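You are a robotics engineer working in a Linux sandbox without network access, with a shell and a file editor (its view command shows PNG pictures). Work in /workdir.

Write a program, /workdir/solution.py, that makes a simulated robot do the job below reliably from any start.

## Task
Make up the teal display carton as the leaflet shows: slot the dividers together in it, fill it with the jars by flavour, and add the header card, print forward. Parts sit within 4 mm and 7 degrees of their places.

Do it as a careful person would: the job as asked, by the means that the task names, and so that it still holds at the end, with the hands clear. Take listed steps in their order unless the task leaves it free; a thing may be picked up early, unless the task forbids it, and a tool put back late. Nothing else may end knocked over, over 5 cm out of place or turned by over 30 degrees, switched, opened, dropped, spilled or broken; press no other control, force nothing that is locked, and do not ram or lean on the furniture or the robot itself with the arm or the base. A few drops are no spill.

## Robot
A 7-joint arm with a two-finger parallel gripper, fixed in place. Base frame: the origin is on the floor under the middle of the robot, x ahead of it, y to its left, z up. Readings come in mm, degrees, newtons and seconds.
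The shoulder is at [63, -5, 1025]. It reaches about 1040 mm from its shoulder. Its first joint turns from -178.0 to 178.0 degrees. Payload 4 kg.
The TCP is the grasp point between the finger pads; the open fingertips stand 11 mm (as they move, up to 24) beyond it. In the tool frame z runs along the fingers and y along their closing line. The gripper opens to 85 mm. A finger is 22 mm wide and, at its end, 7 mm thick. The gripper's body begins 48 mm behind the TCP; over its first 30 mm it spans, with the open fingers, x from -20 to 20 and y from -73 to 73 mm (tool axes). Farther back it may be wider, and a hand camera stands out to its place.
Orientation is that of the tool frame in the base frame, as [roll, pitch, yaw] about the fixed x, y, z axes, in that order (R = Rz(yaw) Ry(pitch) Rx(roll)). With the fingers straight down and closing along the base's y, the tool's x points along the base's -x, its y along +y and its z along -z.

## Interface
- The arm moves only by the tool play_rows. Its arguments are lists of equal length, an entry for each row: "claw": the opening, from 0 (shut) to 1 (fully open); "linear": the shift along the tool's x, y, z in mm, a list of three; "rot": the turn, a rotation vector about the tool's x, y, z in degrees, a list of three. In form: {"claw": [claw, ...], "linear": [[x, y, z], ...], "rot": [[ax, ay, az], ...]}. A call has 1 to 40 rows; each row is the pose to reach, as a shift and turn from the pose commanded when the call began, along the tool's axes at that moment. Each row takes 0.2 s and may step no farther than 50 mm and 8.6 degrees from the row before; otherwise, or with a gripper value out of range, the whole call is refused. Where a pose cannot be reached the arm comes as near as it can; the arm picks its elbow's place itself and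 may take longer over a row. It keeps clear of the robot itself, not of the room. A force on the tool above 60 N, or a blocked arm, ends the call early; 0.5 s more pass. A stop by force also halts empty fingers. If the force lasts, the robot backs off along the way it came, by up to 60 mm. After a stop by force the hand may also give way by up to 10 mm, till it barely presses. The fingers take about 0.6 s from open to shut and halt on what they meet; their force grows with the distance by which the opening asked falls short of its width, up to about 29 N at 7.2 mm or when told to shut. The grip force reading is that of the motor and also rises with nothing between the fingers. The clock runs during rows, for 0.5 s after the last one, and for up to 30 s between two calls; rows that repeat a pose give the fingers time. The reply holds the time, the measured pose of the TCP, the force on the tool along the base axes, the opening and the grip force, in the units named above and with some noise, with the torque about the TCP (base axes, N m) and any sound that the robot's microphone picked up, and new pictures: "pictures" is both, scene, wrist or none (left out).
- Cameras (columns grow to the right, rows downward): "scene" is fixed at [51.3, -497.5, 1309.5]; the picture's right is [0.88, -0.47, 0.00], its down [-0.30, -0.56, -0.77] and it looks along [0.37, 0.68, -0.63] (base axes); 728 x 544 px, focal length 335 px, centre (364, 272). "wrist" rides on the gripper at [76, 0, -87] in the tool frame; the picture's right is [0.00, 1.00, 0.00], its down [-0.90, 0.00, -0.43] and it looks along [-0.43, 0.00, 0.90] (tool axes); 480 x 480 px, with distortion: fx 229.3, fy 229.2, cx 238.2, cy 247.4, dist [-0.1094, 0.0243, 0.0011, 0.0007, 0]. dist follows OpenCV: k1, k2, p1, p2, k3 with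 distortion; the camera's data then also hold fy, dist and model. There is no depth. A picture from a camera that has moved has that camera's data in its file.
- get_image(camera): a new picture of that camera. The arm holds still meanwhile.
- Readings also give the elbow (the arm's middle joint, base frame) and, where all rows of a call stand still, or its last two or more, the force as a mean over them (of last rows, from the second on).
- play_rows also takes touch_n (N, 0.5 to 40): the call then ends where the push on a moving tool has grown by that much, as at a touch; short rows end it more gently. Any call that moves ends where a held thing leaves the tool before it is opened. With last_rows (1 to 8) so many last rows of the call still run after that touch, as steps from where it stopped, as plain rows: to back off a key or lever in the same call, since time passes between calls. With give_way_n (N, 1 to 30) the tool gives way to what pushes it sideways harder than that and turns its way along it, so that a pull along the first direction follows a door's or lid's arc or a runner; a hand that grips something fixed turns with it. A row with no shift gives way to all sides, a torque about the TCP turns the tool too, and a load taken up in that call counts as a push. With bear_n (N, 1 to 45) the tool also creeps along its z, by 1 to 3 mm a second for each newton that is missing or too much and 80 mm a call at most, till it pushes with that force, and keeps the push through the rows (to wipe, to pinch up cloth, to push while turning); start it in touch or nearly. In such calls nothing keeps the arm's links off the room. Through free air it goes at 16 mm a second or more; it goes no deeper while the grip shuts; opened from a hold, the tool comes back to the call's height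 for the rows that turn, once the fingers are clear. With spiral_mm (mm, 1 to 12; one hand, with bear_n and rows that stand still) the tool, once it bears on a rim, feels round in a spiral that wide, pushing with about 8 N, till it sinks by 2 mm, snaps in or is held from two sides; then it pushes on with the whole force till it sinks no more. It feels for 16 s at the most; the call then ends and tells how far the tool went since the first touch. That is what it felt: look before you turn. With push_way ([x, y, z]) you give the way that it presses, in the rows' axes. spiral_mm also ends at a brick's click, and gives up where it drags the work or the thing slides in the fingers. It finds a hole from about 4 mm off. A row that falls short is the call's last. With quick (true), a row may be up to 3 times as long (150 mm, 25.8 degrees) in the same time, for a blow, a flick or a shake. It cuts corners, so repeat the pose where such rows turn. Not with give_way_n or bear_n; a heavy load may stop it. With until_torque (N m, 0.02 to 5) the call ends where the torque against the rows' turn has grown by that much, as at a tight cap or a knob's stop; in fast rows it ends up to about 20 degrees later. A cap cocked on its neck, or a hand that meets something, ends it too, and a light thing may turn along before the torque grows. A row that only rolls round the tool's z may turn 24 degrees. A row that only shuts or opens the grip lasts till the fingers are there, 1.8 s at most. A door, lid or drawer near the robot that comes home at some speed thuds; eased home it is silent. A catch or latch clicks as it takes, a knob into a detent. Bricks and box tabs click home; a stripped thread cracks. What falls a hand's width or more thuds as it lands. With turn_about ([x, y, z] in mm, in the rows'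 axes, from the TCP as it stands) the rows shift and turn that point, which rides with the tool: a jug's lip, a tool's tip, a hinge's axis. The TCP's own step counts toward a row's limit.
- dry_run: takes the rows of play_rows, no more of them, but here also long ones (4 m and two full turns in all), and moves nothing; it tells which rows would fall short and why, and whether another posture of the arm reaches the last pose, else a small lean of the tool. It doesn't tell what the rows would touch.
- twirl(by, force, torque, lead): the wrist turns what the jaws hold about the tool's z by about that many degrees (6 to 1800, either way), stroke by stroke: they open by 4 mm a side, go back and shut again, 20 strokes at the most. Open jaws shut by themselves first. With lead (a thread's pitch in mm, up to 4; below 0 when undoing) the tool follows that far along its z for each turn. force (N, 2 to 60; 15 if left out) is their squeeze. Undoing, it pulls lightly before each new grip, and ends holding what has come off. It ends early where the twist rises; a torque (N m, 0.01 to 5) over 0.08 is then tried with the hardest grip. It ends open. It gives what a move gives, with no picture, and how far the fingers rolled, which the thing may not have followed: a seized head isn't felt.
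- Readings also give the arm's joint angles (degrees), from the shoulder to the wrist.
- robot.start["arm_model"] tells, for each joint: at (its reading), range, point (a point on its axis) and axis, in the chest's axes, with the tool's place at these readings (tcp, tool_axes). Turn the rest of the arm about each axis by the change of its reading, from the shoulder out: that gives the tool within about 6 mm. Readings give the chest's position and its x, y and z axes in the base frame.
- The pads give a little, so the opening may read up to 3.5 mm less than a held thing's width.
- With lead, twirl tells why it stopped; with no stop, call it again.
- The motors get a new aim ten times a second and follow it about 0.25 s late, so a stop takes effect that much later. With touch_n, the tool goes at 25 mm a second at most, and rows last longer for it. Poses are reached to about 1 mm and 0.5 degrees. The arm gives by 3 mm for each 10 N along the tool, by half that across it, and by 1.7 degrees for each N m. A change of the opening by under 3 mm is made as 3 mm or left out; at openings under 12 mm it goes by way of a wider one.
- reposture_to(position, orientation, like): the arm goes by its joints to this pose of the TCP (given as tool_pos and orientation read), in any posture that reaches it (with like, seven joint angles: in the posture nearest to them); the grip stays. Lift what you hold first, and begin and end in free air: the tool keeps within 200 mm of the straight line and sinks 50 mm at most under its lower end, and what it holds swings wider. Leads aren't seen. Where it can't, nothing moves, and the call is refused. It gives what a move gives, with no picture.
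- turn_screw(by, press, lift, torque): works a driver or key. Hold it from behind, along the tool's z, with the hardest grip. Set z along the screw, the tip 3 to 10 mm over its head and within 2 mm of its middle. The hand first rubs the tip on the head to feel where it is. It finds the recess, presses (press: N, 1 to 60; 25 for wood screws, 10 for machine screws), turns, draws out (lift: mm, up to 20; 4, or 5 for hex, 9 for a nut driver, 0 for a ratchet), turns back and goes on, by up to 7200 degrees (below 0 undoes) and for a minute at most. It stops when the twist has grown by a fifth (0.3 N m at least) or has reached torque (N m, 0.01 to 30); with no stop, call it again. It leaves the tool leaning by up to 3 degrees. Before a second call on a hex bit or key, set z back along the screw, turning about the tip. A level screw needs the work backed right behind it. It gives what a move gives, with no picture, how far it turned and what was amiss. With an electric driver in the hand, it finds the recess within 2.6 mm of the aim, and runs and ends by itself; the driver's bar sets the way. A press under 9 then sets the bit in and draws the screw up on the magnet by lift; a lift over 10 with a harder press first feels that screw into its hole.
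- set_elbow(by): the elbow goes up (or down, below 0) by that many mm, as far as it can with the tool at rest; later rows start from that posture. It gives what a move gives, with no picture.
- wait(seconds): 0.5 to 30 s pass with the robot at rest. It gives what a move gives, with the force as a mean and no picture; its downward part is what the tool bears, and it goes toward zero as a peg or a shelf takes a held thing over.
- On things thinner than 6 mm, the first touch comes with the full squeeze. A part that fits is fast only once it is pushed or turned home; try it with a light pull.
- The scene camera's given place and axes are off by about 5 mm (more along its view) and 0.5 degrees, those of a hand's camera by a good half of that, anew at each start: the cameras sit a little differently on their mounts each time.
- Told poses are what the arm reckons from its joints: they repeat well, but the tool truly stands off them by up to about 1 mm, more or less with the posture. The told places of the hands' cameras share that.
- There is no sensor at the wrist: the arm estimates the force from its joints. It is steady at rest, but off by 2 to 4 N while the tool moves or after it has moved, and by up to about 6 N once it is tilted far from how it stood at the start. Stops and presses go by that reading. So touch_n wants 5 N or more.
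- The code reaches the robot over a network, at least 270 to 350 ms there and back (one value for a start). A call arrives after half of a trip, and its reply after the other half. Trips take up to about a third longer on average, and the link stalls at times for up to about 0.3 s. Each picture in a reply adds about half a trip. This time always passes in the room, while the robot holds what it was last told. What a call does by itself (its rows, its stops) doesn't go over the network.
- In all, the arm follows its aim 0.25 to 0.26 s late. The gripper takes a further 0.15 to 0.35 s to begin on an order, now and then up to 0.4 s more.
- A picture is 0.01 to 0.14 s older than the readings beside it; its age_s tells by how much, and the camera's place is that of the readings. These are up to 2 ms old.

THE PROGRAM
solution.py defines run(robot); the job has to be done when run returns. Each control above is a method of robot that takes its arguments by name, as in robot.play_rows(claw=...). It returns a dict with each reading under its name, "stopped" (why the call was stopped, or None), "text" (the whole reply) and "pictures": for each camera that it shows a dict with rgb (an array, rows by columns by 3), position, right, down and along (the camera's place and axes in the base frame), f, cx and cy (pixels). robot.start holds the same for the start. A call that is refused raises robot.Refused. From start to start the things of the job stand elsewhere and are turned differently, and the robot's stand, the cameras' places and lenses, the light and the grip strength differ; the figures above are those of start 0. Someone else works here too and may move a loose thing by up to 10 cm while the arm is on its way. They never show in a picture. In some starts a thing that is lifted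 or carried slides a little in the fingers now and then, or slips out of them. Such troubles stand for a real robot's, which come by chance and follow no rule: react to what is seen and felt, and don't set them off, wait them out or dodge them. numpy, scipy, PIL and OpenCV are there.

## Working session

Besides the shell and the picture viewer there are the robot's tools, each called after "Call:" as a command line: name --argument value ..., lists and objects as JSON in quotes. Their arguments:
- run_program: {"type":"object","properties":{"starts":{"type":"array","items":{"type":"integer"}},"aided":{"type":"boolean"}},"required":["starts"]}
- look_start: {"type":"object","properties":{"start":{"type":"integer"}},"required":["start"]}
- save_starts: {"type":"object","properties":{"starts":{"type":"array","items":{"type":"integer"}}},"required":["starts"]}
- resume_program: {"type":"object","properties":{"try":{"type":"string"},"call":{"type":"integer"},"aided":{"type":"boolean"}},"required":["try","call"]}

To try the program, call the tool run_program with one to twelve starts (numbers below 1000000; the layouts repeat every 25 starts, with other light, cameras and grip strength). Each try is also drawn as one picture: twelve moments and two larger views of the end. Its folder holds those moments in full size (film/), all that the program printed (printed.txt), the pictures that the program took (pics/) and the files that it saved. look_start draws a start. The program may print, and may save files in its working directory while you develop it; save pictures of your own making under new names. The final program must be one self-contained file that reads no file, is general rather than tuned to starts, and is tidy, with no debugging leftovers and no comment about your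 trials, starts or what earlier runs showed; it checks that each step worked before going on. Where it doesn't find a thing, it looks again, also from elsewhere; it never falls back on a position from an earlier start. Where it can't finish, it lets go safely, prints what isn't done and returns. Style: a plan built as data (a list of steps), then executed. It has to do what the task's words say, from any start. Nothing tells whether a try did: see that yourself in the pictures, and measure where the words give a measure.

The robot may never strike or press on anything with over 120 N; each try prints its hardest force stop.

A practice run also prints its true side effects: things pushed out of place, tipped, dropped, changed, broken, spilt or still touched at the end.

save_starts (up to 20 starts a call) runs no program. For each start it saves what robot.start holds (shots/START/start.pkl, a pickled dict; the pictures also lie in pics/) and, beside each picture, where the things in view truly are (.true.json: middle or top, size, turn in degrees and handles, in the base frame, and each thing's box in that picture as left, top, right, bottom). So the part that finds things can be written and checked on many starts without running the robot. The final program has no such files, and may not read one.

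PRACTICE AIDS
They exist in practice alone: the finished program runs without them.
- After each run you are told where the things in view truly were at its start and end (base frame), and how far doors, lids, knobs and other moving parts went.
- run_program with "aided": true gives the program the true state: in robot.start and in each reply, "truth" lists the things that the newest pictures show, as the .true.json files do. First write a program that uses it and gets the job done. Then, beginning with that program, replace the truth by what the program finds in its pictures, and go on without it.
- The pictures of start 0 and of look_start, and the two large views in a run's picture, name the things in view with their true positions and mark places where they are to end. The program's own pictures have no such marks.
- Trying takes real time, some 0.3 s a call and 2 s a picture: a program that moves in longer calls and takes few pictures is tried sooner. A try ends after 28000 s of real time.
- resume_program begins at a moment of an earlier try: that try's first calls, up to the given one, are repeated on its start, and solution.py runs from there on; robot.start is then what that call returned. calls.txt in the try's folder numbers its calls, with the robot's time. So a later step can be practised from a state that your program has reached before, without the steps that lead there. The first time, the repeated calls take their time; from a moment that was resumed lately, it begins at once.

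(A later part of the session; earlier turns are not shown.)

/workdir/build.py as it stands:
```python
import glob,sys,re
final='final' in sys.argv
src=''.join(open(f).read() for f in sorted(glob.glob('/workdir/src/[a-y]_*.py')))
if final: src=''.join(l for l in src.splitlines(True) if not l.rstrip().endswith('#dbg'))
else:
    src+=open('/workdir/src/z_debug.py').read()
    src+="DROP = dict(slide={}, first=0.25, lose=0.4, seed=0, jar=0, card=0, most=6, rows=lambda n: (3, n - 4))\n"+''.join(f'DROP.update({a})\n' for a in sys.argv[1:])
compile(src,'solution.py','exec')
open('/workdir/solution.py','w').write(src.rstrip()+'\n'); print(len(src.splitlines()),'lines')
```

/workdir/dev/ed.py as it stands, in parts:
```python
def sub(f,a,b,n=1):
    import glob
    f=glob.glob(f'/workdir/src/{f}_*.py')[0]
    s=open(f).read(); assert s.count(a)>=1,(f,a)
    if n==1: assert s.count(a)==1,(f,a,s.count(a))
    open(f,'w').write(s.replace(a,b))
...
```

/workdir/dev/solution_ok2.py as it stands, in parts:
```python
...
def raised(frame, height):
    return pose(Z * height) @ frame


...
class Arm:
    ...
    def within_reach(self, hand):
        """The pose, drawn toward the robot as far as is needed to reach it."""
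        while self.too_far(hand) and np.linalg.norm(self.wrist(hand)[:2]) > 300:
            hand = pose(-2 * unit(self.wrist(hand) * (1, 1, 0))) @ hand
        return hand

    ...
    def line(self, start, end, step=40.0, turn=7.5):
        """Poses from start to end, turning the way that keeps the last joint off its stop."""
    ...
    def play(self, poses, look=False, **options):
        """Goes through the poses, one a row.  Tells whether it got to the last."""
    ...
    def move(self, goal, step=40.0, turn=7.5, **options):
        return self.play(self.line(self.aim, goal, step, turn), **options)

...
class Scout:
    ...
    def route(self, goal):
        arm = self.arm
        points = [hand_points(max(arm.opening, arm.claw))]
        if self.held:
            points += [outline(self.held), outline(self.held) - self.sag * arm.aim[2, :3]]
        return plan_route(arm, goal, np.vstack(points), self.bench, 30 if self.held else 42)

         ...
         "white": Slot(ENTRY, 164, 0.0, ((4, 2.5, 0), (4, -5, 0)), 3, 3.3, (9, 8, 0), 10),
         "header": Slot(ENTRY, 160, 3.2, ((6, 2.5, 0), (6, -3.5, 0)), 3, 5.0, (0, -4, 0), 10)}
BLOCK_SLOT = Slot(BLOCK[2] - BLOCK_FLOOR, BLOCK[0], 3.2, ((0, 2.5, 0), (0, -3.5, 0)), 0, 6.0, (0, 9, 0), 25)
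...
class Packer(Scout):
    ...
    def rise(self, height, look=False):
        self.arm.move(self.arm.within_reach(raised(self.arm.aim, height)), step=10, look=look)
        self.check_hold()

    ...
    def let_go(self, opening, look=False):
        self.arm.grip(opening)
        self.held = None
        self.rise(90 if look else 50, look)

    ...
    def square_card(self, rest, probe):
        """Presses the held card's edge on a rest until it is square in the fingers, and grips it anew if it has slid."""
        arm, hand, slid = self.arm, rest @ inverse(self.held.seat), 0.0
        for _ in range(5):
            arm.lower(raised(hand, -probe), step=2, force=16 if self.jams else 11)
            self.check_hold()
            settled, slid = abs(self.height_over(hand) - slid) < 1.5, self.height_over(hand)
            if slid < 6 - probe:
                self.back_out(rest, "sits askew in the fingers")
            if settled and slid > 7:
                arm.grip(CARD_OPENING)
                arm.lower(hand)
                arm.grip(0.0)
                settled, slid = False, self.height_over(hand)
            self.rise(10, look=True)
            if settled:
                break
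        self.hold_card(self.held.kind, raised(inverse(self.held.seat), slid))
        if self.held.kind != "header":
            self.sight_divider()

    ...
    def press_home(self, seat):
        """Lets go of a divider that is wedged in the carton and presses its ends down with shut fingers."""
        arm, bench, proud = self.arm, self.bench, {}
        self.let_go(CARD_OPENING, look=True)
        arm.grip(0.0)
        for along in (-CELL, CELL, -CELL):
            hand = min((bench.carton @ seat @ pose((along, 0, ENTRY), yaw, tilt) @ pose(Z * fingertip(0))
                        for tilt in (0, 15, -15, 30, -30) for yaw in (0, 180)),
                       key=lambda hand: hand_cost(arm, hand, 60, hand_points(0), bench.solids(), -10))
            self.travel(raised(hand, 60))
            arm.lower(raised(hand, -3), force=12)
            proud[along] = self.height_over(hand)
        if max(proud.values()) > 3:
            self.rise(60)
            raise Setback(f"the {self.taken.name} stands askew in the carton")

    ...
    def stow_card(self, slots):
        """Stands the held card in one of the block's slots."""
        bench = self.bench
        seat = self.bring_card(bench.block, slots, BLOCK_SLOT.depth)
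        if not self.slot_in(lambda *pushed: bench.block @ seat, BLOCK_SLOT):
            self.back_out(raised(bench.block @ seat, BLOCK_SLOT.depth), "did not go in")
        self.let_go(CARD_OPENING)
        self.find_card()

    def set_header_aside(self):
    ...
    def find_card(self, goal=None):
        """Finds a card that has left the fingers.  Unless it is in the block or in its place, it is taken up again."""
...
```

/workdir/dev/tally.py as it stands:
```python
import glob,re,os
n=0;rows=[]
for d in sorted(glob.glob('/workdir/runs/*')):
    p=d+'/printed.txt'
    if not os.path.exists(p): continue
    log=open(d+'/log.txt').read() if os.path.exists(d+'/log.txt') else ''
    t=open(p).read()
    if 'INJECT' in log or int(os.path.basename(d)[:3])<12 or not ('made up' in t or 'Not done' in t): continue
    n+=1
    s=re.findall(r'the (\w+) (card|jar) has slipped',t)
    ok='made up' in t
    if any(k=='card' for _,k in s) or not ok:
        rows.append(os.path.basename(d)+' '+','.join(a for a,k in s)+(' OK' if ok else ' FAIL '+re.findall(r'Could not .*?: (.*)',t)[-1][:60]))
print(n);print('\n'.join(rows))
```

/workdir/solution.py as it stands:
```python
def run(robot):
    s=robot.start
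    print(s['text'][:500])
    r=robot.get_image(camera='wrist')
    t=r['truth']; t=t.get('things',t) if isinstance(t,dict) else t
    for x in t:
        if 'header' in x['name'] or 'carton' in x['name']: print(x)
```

Call:
resume_program --try "056_start736" --call 174 --aided true

```text
start 736: the program ran to its end; ended at 751 s after 1 calls; force stops 0; side effects: dm header is still touched; picture: runs/058_start736/film.png
truly, at the start (base frame, mm): display carton middle [609.0, -184.0, 767.0], turned -138.0 degrees; brown divider strip middle [734.0, 3.0, 771.0], turned -144.0 degrees; white divider strip middle [782.0, -64.0, 771.0], turned -144.0 degrees; brown divider strip middle [758.0, -30.0, 771.0], turned -144.0 degrees; white divider strip middle [806.0, -97.0, 771.0], turned -144.0 degrees; header card middle [829.0, -129.0, 821.0], turned -144.0 degrees; orange trial jar middle [759.0, 116.0, 782.0], turned -62.0 degrees; orange trial jar middle [488.0, -42.0, 782.0], turned -50.0 degrees; orange trial jar middle [456.0, -329.0, 782.0], turned -43.0 degrees; lemon trial jar middle [526.0, 37.0, 782.0], turned -32.0 degrees; lemon trial jar middle [394.0, -281.0, 782.0], turned -67.0 degrees; lemon trial jar middle [535.0, -393.0, 782.0], turned 2.0 degrees; guava trial jar middle [637.0, 43.0, 782.0], turned -22.0 degrees; guava trial jar middle [350.0, -96.0, 782.0], turned -156.0 degrees; guava trial jar middle [306.0, -231.0, 782.0], turned 169.0 degrees; drink mix display leaflet middle [857.0, -337.0, 873.0], turned -141.0 degrees
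truly, at the end (base frame, mm): display carton middle [608.0, -181.0, 767.0], turned -139.0 degrees; brown divider strip middle [624.0, -200.0, 769.0], turned -139.0 degrees; white divider strip middle [626.0, -160.0, 769.0], turned 131.0 degrees; brown divider strip middle [586.0, -158.0, 769.0], turned -139.0 degrees; white divider strip middle [583.0, -198.0, 769.0], turned 131.0 degrees; header card middle [662.0, -242.0, 869.0], turned -138.0 degrees; orange trial jar middle [686.0, -184.0, 786.0], turned -91.0 degrees; orange trial jar middle [611.0, -98.0, 786.0], turned -111.0 degrees; orange trial jar middle [647.0, -141.0, 786.0], turned -44.0 degrees; lemon trial jar middle [604.0, -178.0, 786.0], turned 5.0 degrees; lemon trial jar middle [567.0, -135.0, 786.0], turned 29.0 degrees; lemon trial jar middle [643.0, -221.0, 786.0], turned 46.0 degrees; guava trial jar middle [600.0, -259.0, 786.0], turned -16.0 degrees; guava trial jar middle [525.0, -173.0, 786.0], turned 130.0 degrees; guava trial jar middle [562.0, -216.0, 786.0], turned 126.0 degrees; drink mix display leaflet middle [857.0, -337.0, 873.0], turned -141.0 degrees
time: 750.6
tool_pos: [658.8, -244.2, 902.1]
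orientation: [-179.9, -7.4, 41.8]
wrist_force: [0.9, 1.1, 0.1]
ft_torque: [-0.24, -0.15, 0.1]
opening: 2.9
gripper_force: 32.8
joint angles: [-31.0, 51.9, -13.7, 53.4, 4.3, 72.4, 63.3]
elbow: [339.8, -175.1, 1285.3]
joints allow a turn about the tool's z of: [260.0, -130.0]
chest position: [0.1, -0.1, 1024.8]
chest axes: [[1.0, 0.0, 0.0001], [0.0, 1.0, 0.0], [-0.0001, 0.0, 1.0]]
{'name': 'display carton', 'centre': [608.0, -181.0, 767.0], 'size': [186.0, 184.0, 54.0], 'yaw': -139.0, 'tilt': 0, 'foot_top_z': [740.0, 794.0]}
{'name': 'header card', 'centre': [662.0, -242.0, 869.0], 'size': [160.0, 3.0, 150.0], 'yaw': -138.0, 'tilt': 0, 'foot_top_z': [794.0, 944.0]}
```

```bash
cd /workdir/dev && cat ed.py && python3 - <<'E'
from ed import *
sub('g','''        self.arm.move(self.arm.within_reach(raised(self.arm.aim, height)), step=10, look=look)
''','''        arm = self.arm
        arm.play(map(arm.within_reach, arm.line(arm.aim, raised(arm.aim, height), 10)), look)
''')
sub('g','''            if slid < 6 - probe:''','''            if slid < 3.5 - probe:''')
sub('g','''3, 5.0, (0, -4, 0), 10)}''','''3, 5.0, (0, -4, 0), 13)}''')
sub('g','''        self.let_go(CARD_OPENING)
        self.find_card()
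''','''        self.let_go(CARD_OPENING, look=True)
        self.find_card()
''')
E
cd .. && for s in 726 725; do echo $s; grep -h "sight_fallen\|^edge\|^bridge\|PRINT\|squared\|INJECT\|=====\|slot_in short\|^seek" runs/055_start$s/log.txt | cut -c1-130; done
```

```text
def sub(f,a,b,n=1):
    import glob
    f=glob.glob(f'/workdir/src/{f}_*.py')[0]
    s=open(f).read(); assert s.count(a)>=1,(f,a)
    if n==1: assert s.count(a)==1,(f,a,s.count(a))
    open(f,'w').write(s.replace(a,b))
def between(f,a,b,new):
    import glob
    f=glob.glob(f'/workdir/src/{f}_*.py')[0]
    s=open(f).read(); i=s.index(a); j=s.index(b,i+1) if b else len(s)
    open(f,'w').write(s[:i]+new+s[j:])
726
===== find the carton
===== find the cards and the jars
===== slot in the back brown divider
INJECT 16 24
PRINT Could not slot in the back brown divider: the brown card has slipped out of the fingers
seek_card 0.15 <5.1 24.8 44.1|-0.0 0.2 -2.2> <630.5 -220.6 808.7|-144.1 0.2 -2.2>
sight_fallen 0.39 <544.7 -115.3 776.7|-144.4 178.7 36.2>
sight_fallen 0.38 <597.7 4.0 768.5|-138.1 179.3 -15.7>
sight_fallen 0.41 <604.1 -41.1 769.8|42.0 1.3 1.4>
sight_fallen 0.42 <712.0 -306.0 751.3|40.2 1.0 -52.9>
sight_fallen 0.40 <593.2 -11.6 775.7|-138.5 178.6 -19.8>
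PRINT Could not slot in the back brown divider: the fallen brown card is not in sight
seek_card 0.14 <-9.8 23.6 1.3|0.7 1.6 1.5> <640.8 -210.0 766.0|-143.3 1.6 1.5>
sight_fallen 0.44 <737.9 -262.0 762.2|67.9 -35.0 -75.8>
sight_fallen 0.37 <581.3 -29.1 741.1|41.3 -0.0 90.0>
sight_fallen 0.40 <560.1 -83.5 770.1|35.0 5.5 -57.8>
sight_fallen 0.42 <729.4 -292.5 754.4|43.3 -3.1 -56.9>
sight_fallen 0.38 <585.3 -56.1 800.6|-139.7 179.0 -19.3>
PRINT Could not slot in the back brown divider: the fallen brown card is not in sight
seek_card 0.13 <-8.3 24.2 2.0|0.5 0.8 1.5> <640.3 -210.6 766.6|-143.5 0.8 1.5>
sight_fallen 0.39 <825.9 -194.8 764.5|45.0 -1.0 -51.5>
sight_fallen 0.39 <596.8 2.3 767.6|-137.1 179.3 -17.6>
sight_fallen 0.39 <602.5 -44.3 767.0|39.6 -0.5 0.4>
sight_fallen 0.41 <711.0 -306.1 751.7|-141.8 177.8 53.8>
sight_fallen 0.40 <827.8 -177.2 764.6|67.9 -38.4 -66.2>
PRINT Could not slot in the back brown divider: the fallen brown card is not in sight
seek_card 0.12 <-8.8 24.8 43.4|0.2 -0.5 -1.9> <640.6 -213.1 808.0|-143.8 -0.5 -1.9>
sight_fallen 0.40 <569.8 -92.3 818.0|-135.7 171.9 -32.5>
sight_fallen 0.39 <602.9 -42.2 769.4|40.2 0.1 1.3>
sight_fallen 0.42 <555.2 -95.5 761.3|-147.0 171.2 57.9>
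sight_fallen 0.43 <782.0 -205.5 761.6|-129.7 174.4 -67.6>
sight_fallen 0.39 <573.5 11.6 747.6|-135.6 177.0 -72.9>
PRINT Could not slot in the back brown divider: the fallen brown card is not in sight
seek_card 0.13 <-8.9 24.2 1.7|0.6 1.1 1.4> <640.0 -210.9 766.3|-143.4 1.1 1.4>
sight_fallen 0.43 <549.6 -106.3 807.6|-130.2 160.1 -29.6>
sight_fallen 0.40 <594.4 -35.8 807.2|-139.7 179.2 -8.4>
sight_fallen 0.47 <627.2 -190.8 795.2|41.9 22.3 1.5>
sight_fallen 0.62 <625.9 -191.9 795.0|36.6 18.3 6.9>
squared -0.04
squared -0.60
slot_in short brown 48.80
PRINT Could not slot in the back brown divider: the brown card did not go in
squared 0.70
squared -0.90
slot_in short brown 1.10
===== slot in the front brown divider
INJECT 4 20
PRINT Could not slot in the front brown divider: the brown card has slipped out of the fingers
seek_card 0.31 <-57.0 -92.8 11.4|-7.1 13.7 0.6> <618.1 -89.4 775.3|-152.0 13.7 0.6>
sight_fallen 0.37 <553.8 -90.4 791.6|-139.7 178.4 6.9>
sight_fallen 0.40 <605.5 2.5 763.8|-135.9 177.1 -31.5>
sight_fallen 0.40 <603.8 -3.0 758.2|-135.4 179.0 -33.2>
sight_fallen 0.39 <528.1 -114.0 771.2|-142.0 -175.6 -9.8>
sight_fallen 0.37 <816.7 -159.8 770.9|134.6 -98.7 -78.4>
PRINT Could not slot in the front brown divider: the fallen brown card is not in sight
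seek_card 0.30 <-51.1 -93.5 12.1|-7.0 12.1 0.3> <611.0 -93.5 776.2|-151.7 12.1 0.3>
sight_fallen 0.39 <548.4 -108.4 758.4|-136.4 177.3 -24.1>
sight_fallen 0.38 <571.0 -32.9 756.5|-134.9 177.0 -39.4>
sight_fallen 0.42 <599.4 -1.0 764.5|-138.6 -178.7 -28.3>
sight_fallen 0.39 <541.1 -91.3 777.2|-139.9 178.6 1.6>
sight_fallen 0.59 <708.4 -2.1 787.9|17.5 15.5 2.3>
PRINT Could not slot in the front brown divider: the fallen brown card is not in sight
seek_card 0.33 <-40.7 -94.4 14.6|-7.4 14.0 0.3> <603.8 -97.3 778.5|-152.2 14.0 0.3>
sight_fallen 0.38 <542.5 -109.0 775.0|-139.9 179.2 -24.6>
sight_fallen 0.38 <570.9 -39.2 741.1|-80.9 122.0 -90.0>
sight_fallen 0.39 <609.1 9.9 770.5|-138.5 177.7 -20.5>
sight_fallen 0.38 <506.2 -140.6 757.6|42.4 1.0 21.9>
sight_fallen 0.37 <588.0 8.0 760.5|-136.4 -178.2 -6.0>
PRINT Could not slot in the front brown divider: the fallen brown card is not in sight
seek_card 0.29 <-49.7 -93.9 14.8|-7.2 13.0 1.0> <610.8 -93.3 778.8|-152.1 13.0 1.0>
sight_fallen 0.39 <560.1 -41.2 803.6|50.6 14.5 33.0>
sight_fallen 0.41 <851.1 -91.2 806.8|-136.7 -151.9 16.8>
sight_fallen 0.40 <555.0 -82.0 775.4|-139.3 178.0 -2.7>
sight_fallen 0.40 <507.5 -131.4 762.7|38.3 -4.5 12.9>
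sight_fallen 0.38 <581.6 -8.3 773.3|-131.1 -169.1 -3.1>
PRINT Could not slot in the front brown divider: the fallen brown card is not in sight
seek_card 0.32 <-42.1 -94.8 15.6|-7.0 13.8 0.8> <604.0 -96.9 779.5|-151.8 13.8 0.8>
sight_fallen 0.38 <523.3 -123.1 776.6|-138.2 180.0 -21.1>
sight_fallen 0.40 <854.9 -94.1 813.2|-143.9 -156.0 -1.5>
sight_fallen 0.39 <584.8 -18.9 759.3|46.6 5.9 34.5>
sight_fallen 0.39 <581.1 -8.5 774.1|-131.5 -170.0 -1.6>
sight_fallen 0.40 <581.7 -5.9 771.8|47.3 -10.0 2.4>
PRINT Could not slot in the front brown divider: the fallen brown card is not in sight
seek_card 0.27 <-0.7 -32.2 57.5|0.4 -0.5 -1.4> <602.1 -174.8 822.1|-144.4 -0.5 -1.4>
sight_fallen 0.36 <599.0 -4.1 782.7|-141.5 -174.5 -59.5>
sight_fallen 0.38 <604.7 1.1 760.4|-137.9 -179.6 -35.1>
sight_fallen 0.42 <597.5 3.5 782.4|-137.2 179.2 -23.3>
sight_fallen 0.39 <522.4 -121.0 759.4|-140.1 177.3 -17.5>
sight_fallen 0.40 <522.6 -124.7 764.8|-140.6 179.1 -21.9>
PRINT Could not slot in the front brown divider: the fallen brown card is not in sight
seek_card 0.29 <2.5 -32.7 58.1|-0.4 0.0 -0.3> <598.1 -176.7 822.8|-145.2 0.0 -0.3>
sight_fallen 0.38 <538.3 -103.1 801.1|-145.9 -165.4 -16.7>
sight_fallen 0.38 <607.3 2.5 759.2|-138.8 -177.5 -36.7>
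sight_fallen 0.40 <599.2 -2.3 766.4|-136.6 179.3 -32.8>
sight_fallen 0.39 <520.3 -120.9 762.8|-140.2 -177.3 -12.8>
sight_fallen 0.38 <573.7 -4.8 764.7|-137.0 -175.5 4.3>
PRINT Could not slot in the front brown divider: the fallen brown card is not in sight
seek_card 0.31 <-43.5 -94.9 15.9|-6.9 13.5 1.0> <605.1 -96.0 779.8|-151.8 13.5 1.0>
sight_fallen 0.38 <532.4 -114.4 769.8|38.1 2.6 -52.1>
sight_fallen 0.67 <708.7 -1.4 787.6|17.0 14.5 1.6>
sight_fallen 0.67 <708.6 -1.3 787.5|17.0 14.6 1.5>
squared 1.66
squared 1.86
squared -0.20
slot_in short brown 52.50
PRINT Could not slot in the front brown divider: the brown card did not go in
PRINT Not done: slot in the front brown divider
725
===== find the carton
===== find the cards and the jars
===== slot in the back brown divider
INJECT 9 18
PRINT Could not slot in the back brown divider: the brown card has slipped out of the fingers
seek_card 0.21 <-14.6 23.8 17.6|-1.2 -14.2 2.0> <632.1 -202.7 781.6|-135.8 -14.2 2.0>
sight_fallen 0.74 <629.8 -192.8 773.6|-39.9 86.3 -72.3>
sight_fallen 0.79 <629.3 -192.5 773.9|-46.2 92.3 -72.2>
edges 0.74 [0 -20.84 25] <624.7 -196.9 793.7|46.0 17.8 -0.7> 50.00
edge grip <-0.4 0.1 -4.5|-0.0 0.0 -0.1> 50.00
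bridge <67.2 67.2 56.0|135.0 -0.0 -90.0>
squared 3.68
squared 3.48
squared -0.60
slot_in short brown 0.80
===== slot in the front brown divider
INJECT 8 18
PRINT Could not slot in the front brown divider: the brown card has slipped out of the fingers
seek_card 0.14 <-7.9 -33.0 0.6|-0.3 -0.2 2.1> <587.5 -171.9 765.3|-134.1 -0.2 2.1>
sight_fallen 0.37 <673.3 -306.4 785.7|-138.8 179.1 10.2>
sight_fallen 0.36 <868.4 48.7 761.8|-136.3 178.1 -0.4>
sight_fallen 0.40 <699.3 -313.1 777.4|-137.7 173.1 32.6>
sight_fallen 0.40 <700.0 -306.5 760.1|48.8 -20.6 -62.4>
sight_fallen 0.55 <638.3 -145.9 812.3|47.4 30.7 2.2>
PRINT Could not slot in the front brown divider: the fallen brown card is not in sight
seek_card 0.16 <-8.1 -30.8 11.3|0.1 -5.1 -1.9> <589.3 -176.5 775.9|-133.6 -5.1 -1.9>
sight_fallen 0.42 <689.3 -350.6 764.3|27.5 22.7 -70.5>
sight_fallen 0.37 <872.6 67.6 784.3|37.1 -6.7 22.4>
sight_fallen 0.39 <641.5 -152.1 804.7|-137.1 151.1 0.8>
sight_fallen 0.41 <676.2 -316.9 769.4|42.3 -7.4 -59.1>
sight_fallen 0.39 <681.1 -323.5 778.9|-134.0 171.3 29.6>
PRINT Could not slot in the front brown divider: the fallen brown card is not in sight
seek_card 0.14 <6.7 -32.9 14.3|0.3 1.3 2.2> <578.0 -181.6 779.0|-133.5 1.3 2.2>
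sight_fallen 0.39 <690.9 -340.6 768.9|-137.4 172.9 20.6>
sight_fallen 0.37 <926.6 49.5 786.7|42.1 -2.7 3.6>
sight_fallen 0.35 <816.5 7.8 775.3|-140.2 -169.9 2.9>
sight_fallen 0.40 <690.4 -330.9 772.3|-137.4 173.7 26.3>
sight_fallen 0.37 <782.8 -21.0 787.9|-141.7 -173.3 -9.2>
PRINT Could not slot in the front brown divider: the fallen brown card is not in sight
seek_card 0.15 <-0.4 -30.9 21.9|-0.0 -11.1 -0.9> <581.7 -183.2 786.2|-133.7 -11.1 -0.9>
sight_fallen 0.39 <700.3 -316.1 751.1|40.8 -4.0 -61.0>
sight_fallen 0.39 <818.5 5.7 774.2|-137.1 -174.0 -0.9>
sight_fallen 0.38 <812.8 7.5 784.6|-135.3 177.9 -3.2>
sight_fallen 0.40 <671.5 -311.0 773.1|-135.7 169.3 19.4>
sight_fallen 0.39 <790.9 14.7 842.0|-132.0 174.4 -15.0>
PRINT Could not slot in the front brown divider: the fallen brown card is not in sight
seek_card 0.15 <1.2 -30.7 24.8|0.2 -14.8 -1.8> <579.9 -185.9 788.7|-133.5 -14.8 -1.8>
sight_fallen 0.38 <679.8 -318.3 773.1|34.9 11.3 -56.6>
sight_fallen 0.39 <906.0 44.7 762.2|-138.6 -176.7 -2.9>
sight_fallen 0.40 <697.5 -333.9 764.9|-139.8 178.7 32.9>
sight_fallen 0.58 <638.1 -146.4 812.3|46.5 30.1 1.7>
sight_fallen 0.58 <636.9 -146.0 813.8|47.2 30.3 2.4>
squared 4.07
squared 4.07
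squared -1.00
slot_in short brown 1.10
PRINT The display is made up.
```

```bash
cd /workdir && sed -n '585,661p' src/c_vision.py; cat dev/grab.py dev/f1.py
```

```text
def divider_edges(kind):
    """The outline of a divider, from its middle."""
    x, z = CARDS[kind][0] / 2, CARDS[kind][2] / 2
    return np.vstack([side for s in (-1, 1) for side in (edge((-x, 0, s * z), (x, 0, s * z), s * Z, ANY_CHANGE, 12),
                                                         edge((s * x, 0, 3 - z), (s * x, 0, z - 3), s * X, ANY_CHANGE, 4))])


class DividerSearch:
    """Finds a divider in any attitude by its outline, its even colour and its two notches."""

    def __init__(self, views, kind, bench):
        self.views, self.table, self.edges = views, bench.table, divider_edges(kind)
        self.solids = bench.solids() + [bench.table_top()]
        self.occupied = [replace(solid, size=solid.size + 14 * Y * (solid.size in CARDS.values())) for solid in self.solids]
        colour, side = (tan, 1) if kind == "brown" else (white, -1)
        self.layers = [np.dstack([colour(view.rgb), view.depths(self.solids)]) for view in views]
        self.notches = np.array([(x, 0, side * z) for x in (-CELL / 2, CELL / 2) for z in (4, 10, 16)])
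        self.face = np.array([(x, 0, z) for x in (-75, -50, -12, 12, 50, 75) for z in (-17, 0, 17)])

    def likeness(self, middles, turns, reach):
        """How clearly the views show dividers, from samples so far to either side of their edges."""
        axes, total, count = turns.as_matrix().transpose(0, 2, 1), 0, 0
        face, edges, notches = (middles[:, None] + points @ axes for points in (self.face, self.edges[:, :3], self.notches))
        for view, layers in zip(self.views, self.layers):
            sight = unit(view.eye - middles)
            facing = (sight * axes[:, 1]).sum(1, keepdims=True)
            aside = reach * unit(np.cross(axes[:, ::-1], (facing * sight)[:, None])) * [[-1], [0], [1]]
            shades = np.float32(np.dstack([np.log(20 + cv2.GaussianBlur(view.rgb, (0, 0), reach / 3)), layers]))
            plain, inner, outer, left, slit, right = (
                cv2.remap(shades, np.float32(view.project(points)), None, cv2.INTER_LINEAR, borderMode=cv2.BORDER_REPLICATE)
                for points in (face, *(edges + s * self.edges[:, 6:9] @ aside for s in (-1, 1)),
                               *(notches + s * 6 * axes[:, :1] for s in (-1, 0, 1))))
            usual = np.median(plain, 1, keepdims=True)
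            slits = np.minimum(unlike(slit, left, 0.3), unlike(slit, right, 0.3)) - unlike(left, right, 0.3)
            outline = inner[..., 3] * unlike(inner, outer, 0.12) * (1 - unlike(inner, usual, 0.8))
            for points, samples, weight, found in ((face, plain, 0.7, plain[..., 3] - 1.5 * unlike(plain, usual, 0.4)),
                                                   (edges, np.minimum(inner, outer), 1.0, outline), (notches, slit, 4.0, slits)):
                weights = weight * ramp(np.abs(facing), 0.05, 0.4) * (samples[..., 4] + 12 > np.linalg.norm(points - view.eye, axis=-1))
                total, count = total + (weights * found).sum(1), count + weights.sum(1)
        return total / (count + 25) - (room_at(face, self.occupied) < 0).mean(1)

    def settled(self, middles, turns):
        """The attitudes, with those that are too low to be propped on anything laid flat on the table."""
        low, axes = middles[:, 2:] < self.table + 8.5, turns.as_matrix()
        flat = Rotation.from_euler("ZX", np.column_stack([np.arctan2(axes[:, 1, 0], axes[:, 0, 0]), np.copysign(np.pi / 2, axes[:, 2, 1])]))
        return (np.where(low, middles * (1, 1, 0) + Z * (self.table + 1.5), middles),
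                Rotation.from_quat(np.where(low, flat.as_quat(), turns.as_quat())))

    def refined(self, middle, turn):
        frame = twist(middle, turn.as_rotvec(degrees=True))
        sights = [(view, in_sight(view, raised(frame, 3), self.edges, self.solids, 3.0)) for view in self.views]
        faces = [pose(1.5 * Y * np.sign(apply(inverse(frame), view.eye))) for view in self.views]
        spread = np.full(6, 2.0) if middle[2] > self.table + 2 else np.array([1, 0.01, 1, 0.01, 1, 0.01])
        values = fit_edges(sights, lambda v: [frame @ twist(v[:3], v[3:]) @ face for face in faces], spread, (3, 2))[0]
        return frame @ twist(values[:3], values[3:]) @ pose(-Z * self.edges[:, 2].max())

    def best(self, near, span):
        """The best match around a place, found by mutation and selection."""
        random, count = np.random.default_rng(int(self.views[0].rgb.sum())), 30000
        middles, turns = self.settled(near + random.uniform(-1, 1, (count, 3)) * span,
                                      Rotation.from_euler("ZYX", random.uniform(-1, 1, (count, 3)) * (90, 30, 140), degrees=True))
        scores = self.likeness(middles, turns, 7)
        for spread, reach, kept in np.geomspace((8, 7, 500), (0.5, 2.5, 6), 24):
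            brood = 4000 // int(kept)
            parents = np.repeat(np.argsort(-scores)[:int(kept)], brood)
            change = random.normal(0, spread, (len(parents), 6)) * (3, 1.5, 1, 2.5, 0.7, 1) * (random.random((len(parents), 6)) < 0.4)
            change[::brood], change[1::brood] = 0, (0, 0, 0, 180, 0, 0)     # as it is, and upside down
            middles, turns = self.settled(middles[parents] + turns[parents].apply(change[:, :3]),
                                          turns[parents] * Rotation.from_rotvec(change[:, 3:], degrees=True))
            scores = self.likeness(middles, turns, reach)
            fittest = scores.reshape(-1, brood).argmax(1) + np.arange(0, len(parents), brood)
            middles, turns, scores = middles[fittest], turns[fittest], scores[fittest]
        return Fit(scores.max(), self.refined(middles[scores.argmax()], turns[int(scores.argmax())]))


# replays runs and saves the inputs of each DividerSearch with the true place of the card
from replay import *
import types, pickle, warnings, multiprocessing as mp
warnings.simplefilter('ignore'); cv2.setNumThreads(1)
def one(d):
    m=types.ModuleType('sol'); sys.modules['sol']=m
    exec(compile(open(d+'/solution.py').read(),'sol','exec'),m.__dict__); m.print=lambda *a:None
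    r=Replay(d.split('/')[-1]); out=open(d+'/falls.pkl','wb'); best=m.DividerSearch.best; n=[0]
    def spy(s,near,span):
        p=m._PK[0]; b=p.bench; kind=p.taken.kind; mine=None
        for k in range(r.n,0,-1):
            T=[t for t in r.R[k][2].get('truth') or [] if kind in t['name'] and 'strip' in t['name'] and min(np.linalg.norm(m.apply(x.frame,m.Z*25)-t['centre']) for x in b.solids())>6]
            if T: break
        pickle.dump(dict(kind=kind,views=[dict(vars(v),rgb=np.uint8(v.rgb)) for v in s.views],near=near,span=span,missed=p.missed_at,table=b.table,solids=[vars(x) for x in b.solids()],truth=T,carton=b.carton,block=b.block),out); out.flush()
        n[0]+=1
        if n[0]>=10: raise Done
        return best(s,near,span)
    m.DividerSearch.best=spy
    try: m.run(r)
    except Done: pass
    return n[0]
with mp.Pool(2) as p: print(p.map(one,sorted(x for a in sys.argv[1:] for x in glob.glob(f'/workdir/runs/{a}*')),1))
from falls import *
import time, multiprocessing as mp
cv2.setNumThreads(1)
D=[d for d in load() if len(sys.argv)<2 or any(a in d['name'] for a in sys.argv[1:])]
def one(k):
    d=D[k]; t0=time.time()
    near=d['near'] if 'near' in d else (origin(d['missed'])*0.6+0.4*origin(d['last']))*(1,1,0)+Z*(d['table']+40)
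    b=Bench(d['carton']); b.solids=lambda:d['solids']
    fit=DividerSearch(d['views'],d['kind'],b).best(near,d.get('span',(120,120,40)))
    c=apply(fit.frame,Z*25); t=min(d['mine'],key=lambda t:np.linalg.norm(t['centre']-c)); e=np.linalg.norm(c-t['centre'])
    im=crop(d['views'][1],t['centre'],115,200,[fit.frame],d['kind']); cv2.putText(im,d['name'],(3,14),0,0.5,(255,0,255),1)
    dy=wrap(2*(yaw_of(fit.frame)-t['yaw']))/2; dt=np.degrees(np.arccos(fit.frame[2,2]))-t['tilt']
    good=e<3.5 and abs(dy)<2 and abs(dt)<5
    return good,fit.share,f"{d['name']} {fit.share:.2f} d{e:.0f} y{dy:.0f} t{dt:.0f}/{t['tilt']} m{np.abs((near-t['centre'])[:2]).max():.0f}",im,time.time()-t0,(d['name'],fit.share,fit.frame)
with mp.Pool(2) as p: R=p.map(one,range(len(D)),1)
print('good',sorted(round(r[1]*100) for r in R if r[0]),'time',np.mean([r[4] for r in R]).round())
print(' | '.join(r[2] for r in R if not r[0])); mont([r[3] for r in R if not r[0]] or [R[0][3]],6); pickle.dump([r[5] for r in R if r[0]],open('fits.pkl','wb'))
```

```bash
cd /workdir && python3 dev/tally.py | cut -c1-120; python3 build.py
```

```text
153
017_start17 lemon FAIL some jars are not in sight
017_start18 guava,orange FAIL some jars are not in sight
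017_start21  FAIL the brown card is not where it was
017_start24  FAIL the brown card is not where it was
018_start101 brown,brown FAIL the brown card sits askew in the fingers
019_start107  FAIL the place for the brown card is out of reach
019_start109 brown OK
019_start121  FAIL the brown card sits askew in the fingers
019_start124  FAIL the place for the brown card is out of reach
032_start401  FAIL the cards are not in sight
032_start404 lemon,guava,guava,guava,guava FAIL the header card has fallen where it cannot be picked up
033_start401  FAIL the brown card is not where it was
033_start404 orange,orange FAIL not seen in its place: guava jar
033_start516  FAIL some jars are not in sight
036_start404 brown FAIL the white card has fallen where it cannot be picked up
036_start614 brown,lemon,guava OK
037_start18  FAIL the brown card did not go in
037_start202 brown FAIL the place for the white card is out of reach
037_start318  FAIL the white card sits askew in the fingers
037_start404 brown OK
037_start5 brown FAIL the brown card has fallen where it cannot be picked up
037_start614 header OK
037_start620 header OK
042_start207  FAIL the white card is out of reach
042_start318 brown FAIL the brown card has fallen where it cannot be picked up
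042_start620  FAIL the brown card has fallen where it cannot be picked up
043_start703 header FAIL the header card has fallen where it cannot be picked up
043_start704 orange,guava,header FAIL the header card has fallen where it cannot be picked up
045_start710 brown OK
045_start713 brown FAIL the brown card has fallen where it cannot be picked up
045_start717 brown,brown FAIL the brown card has fallen where it cannot be picked up
045_start718 brown,lemon OK
056_start736  FAIL the header card has fallen where it cannot be picked up
2337 lines
```

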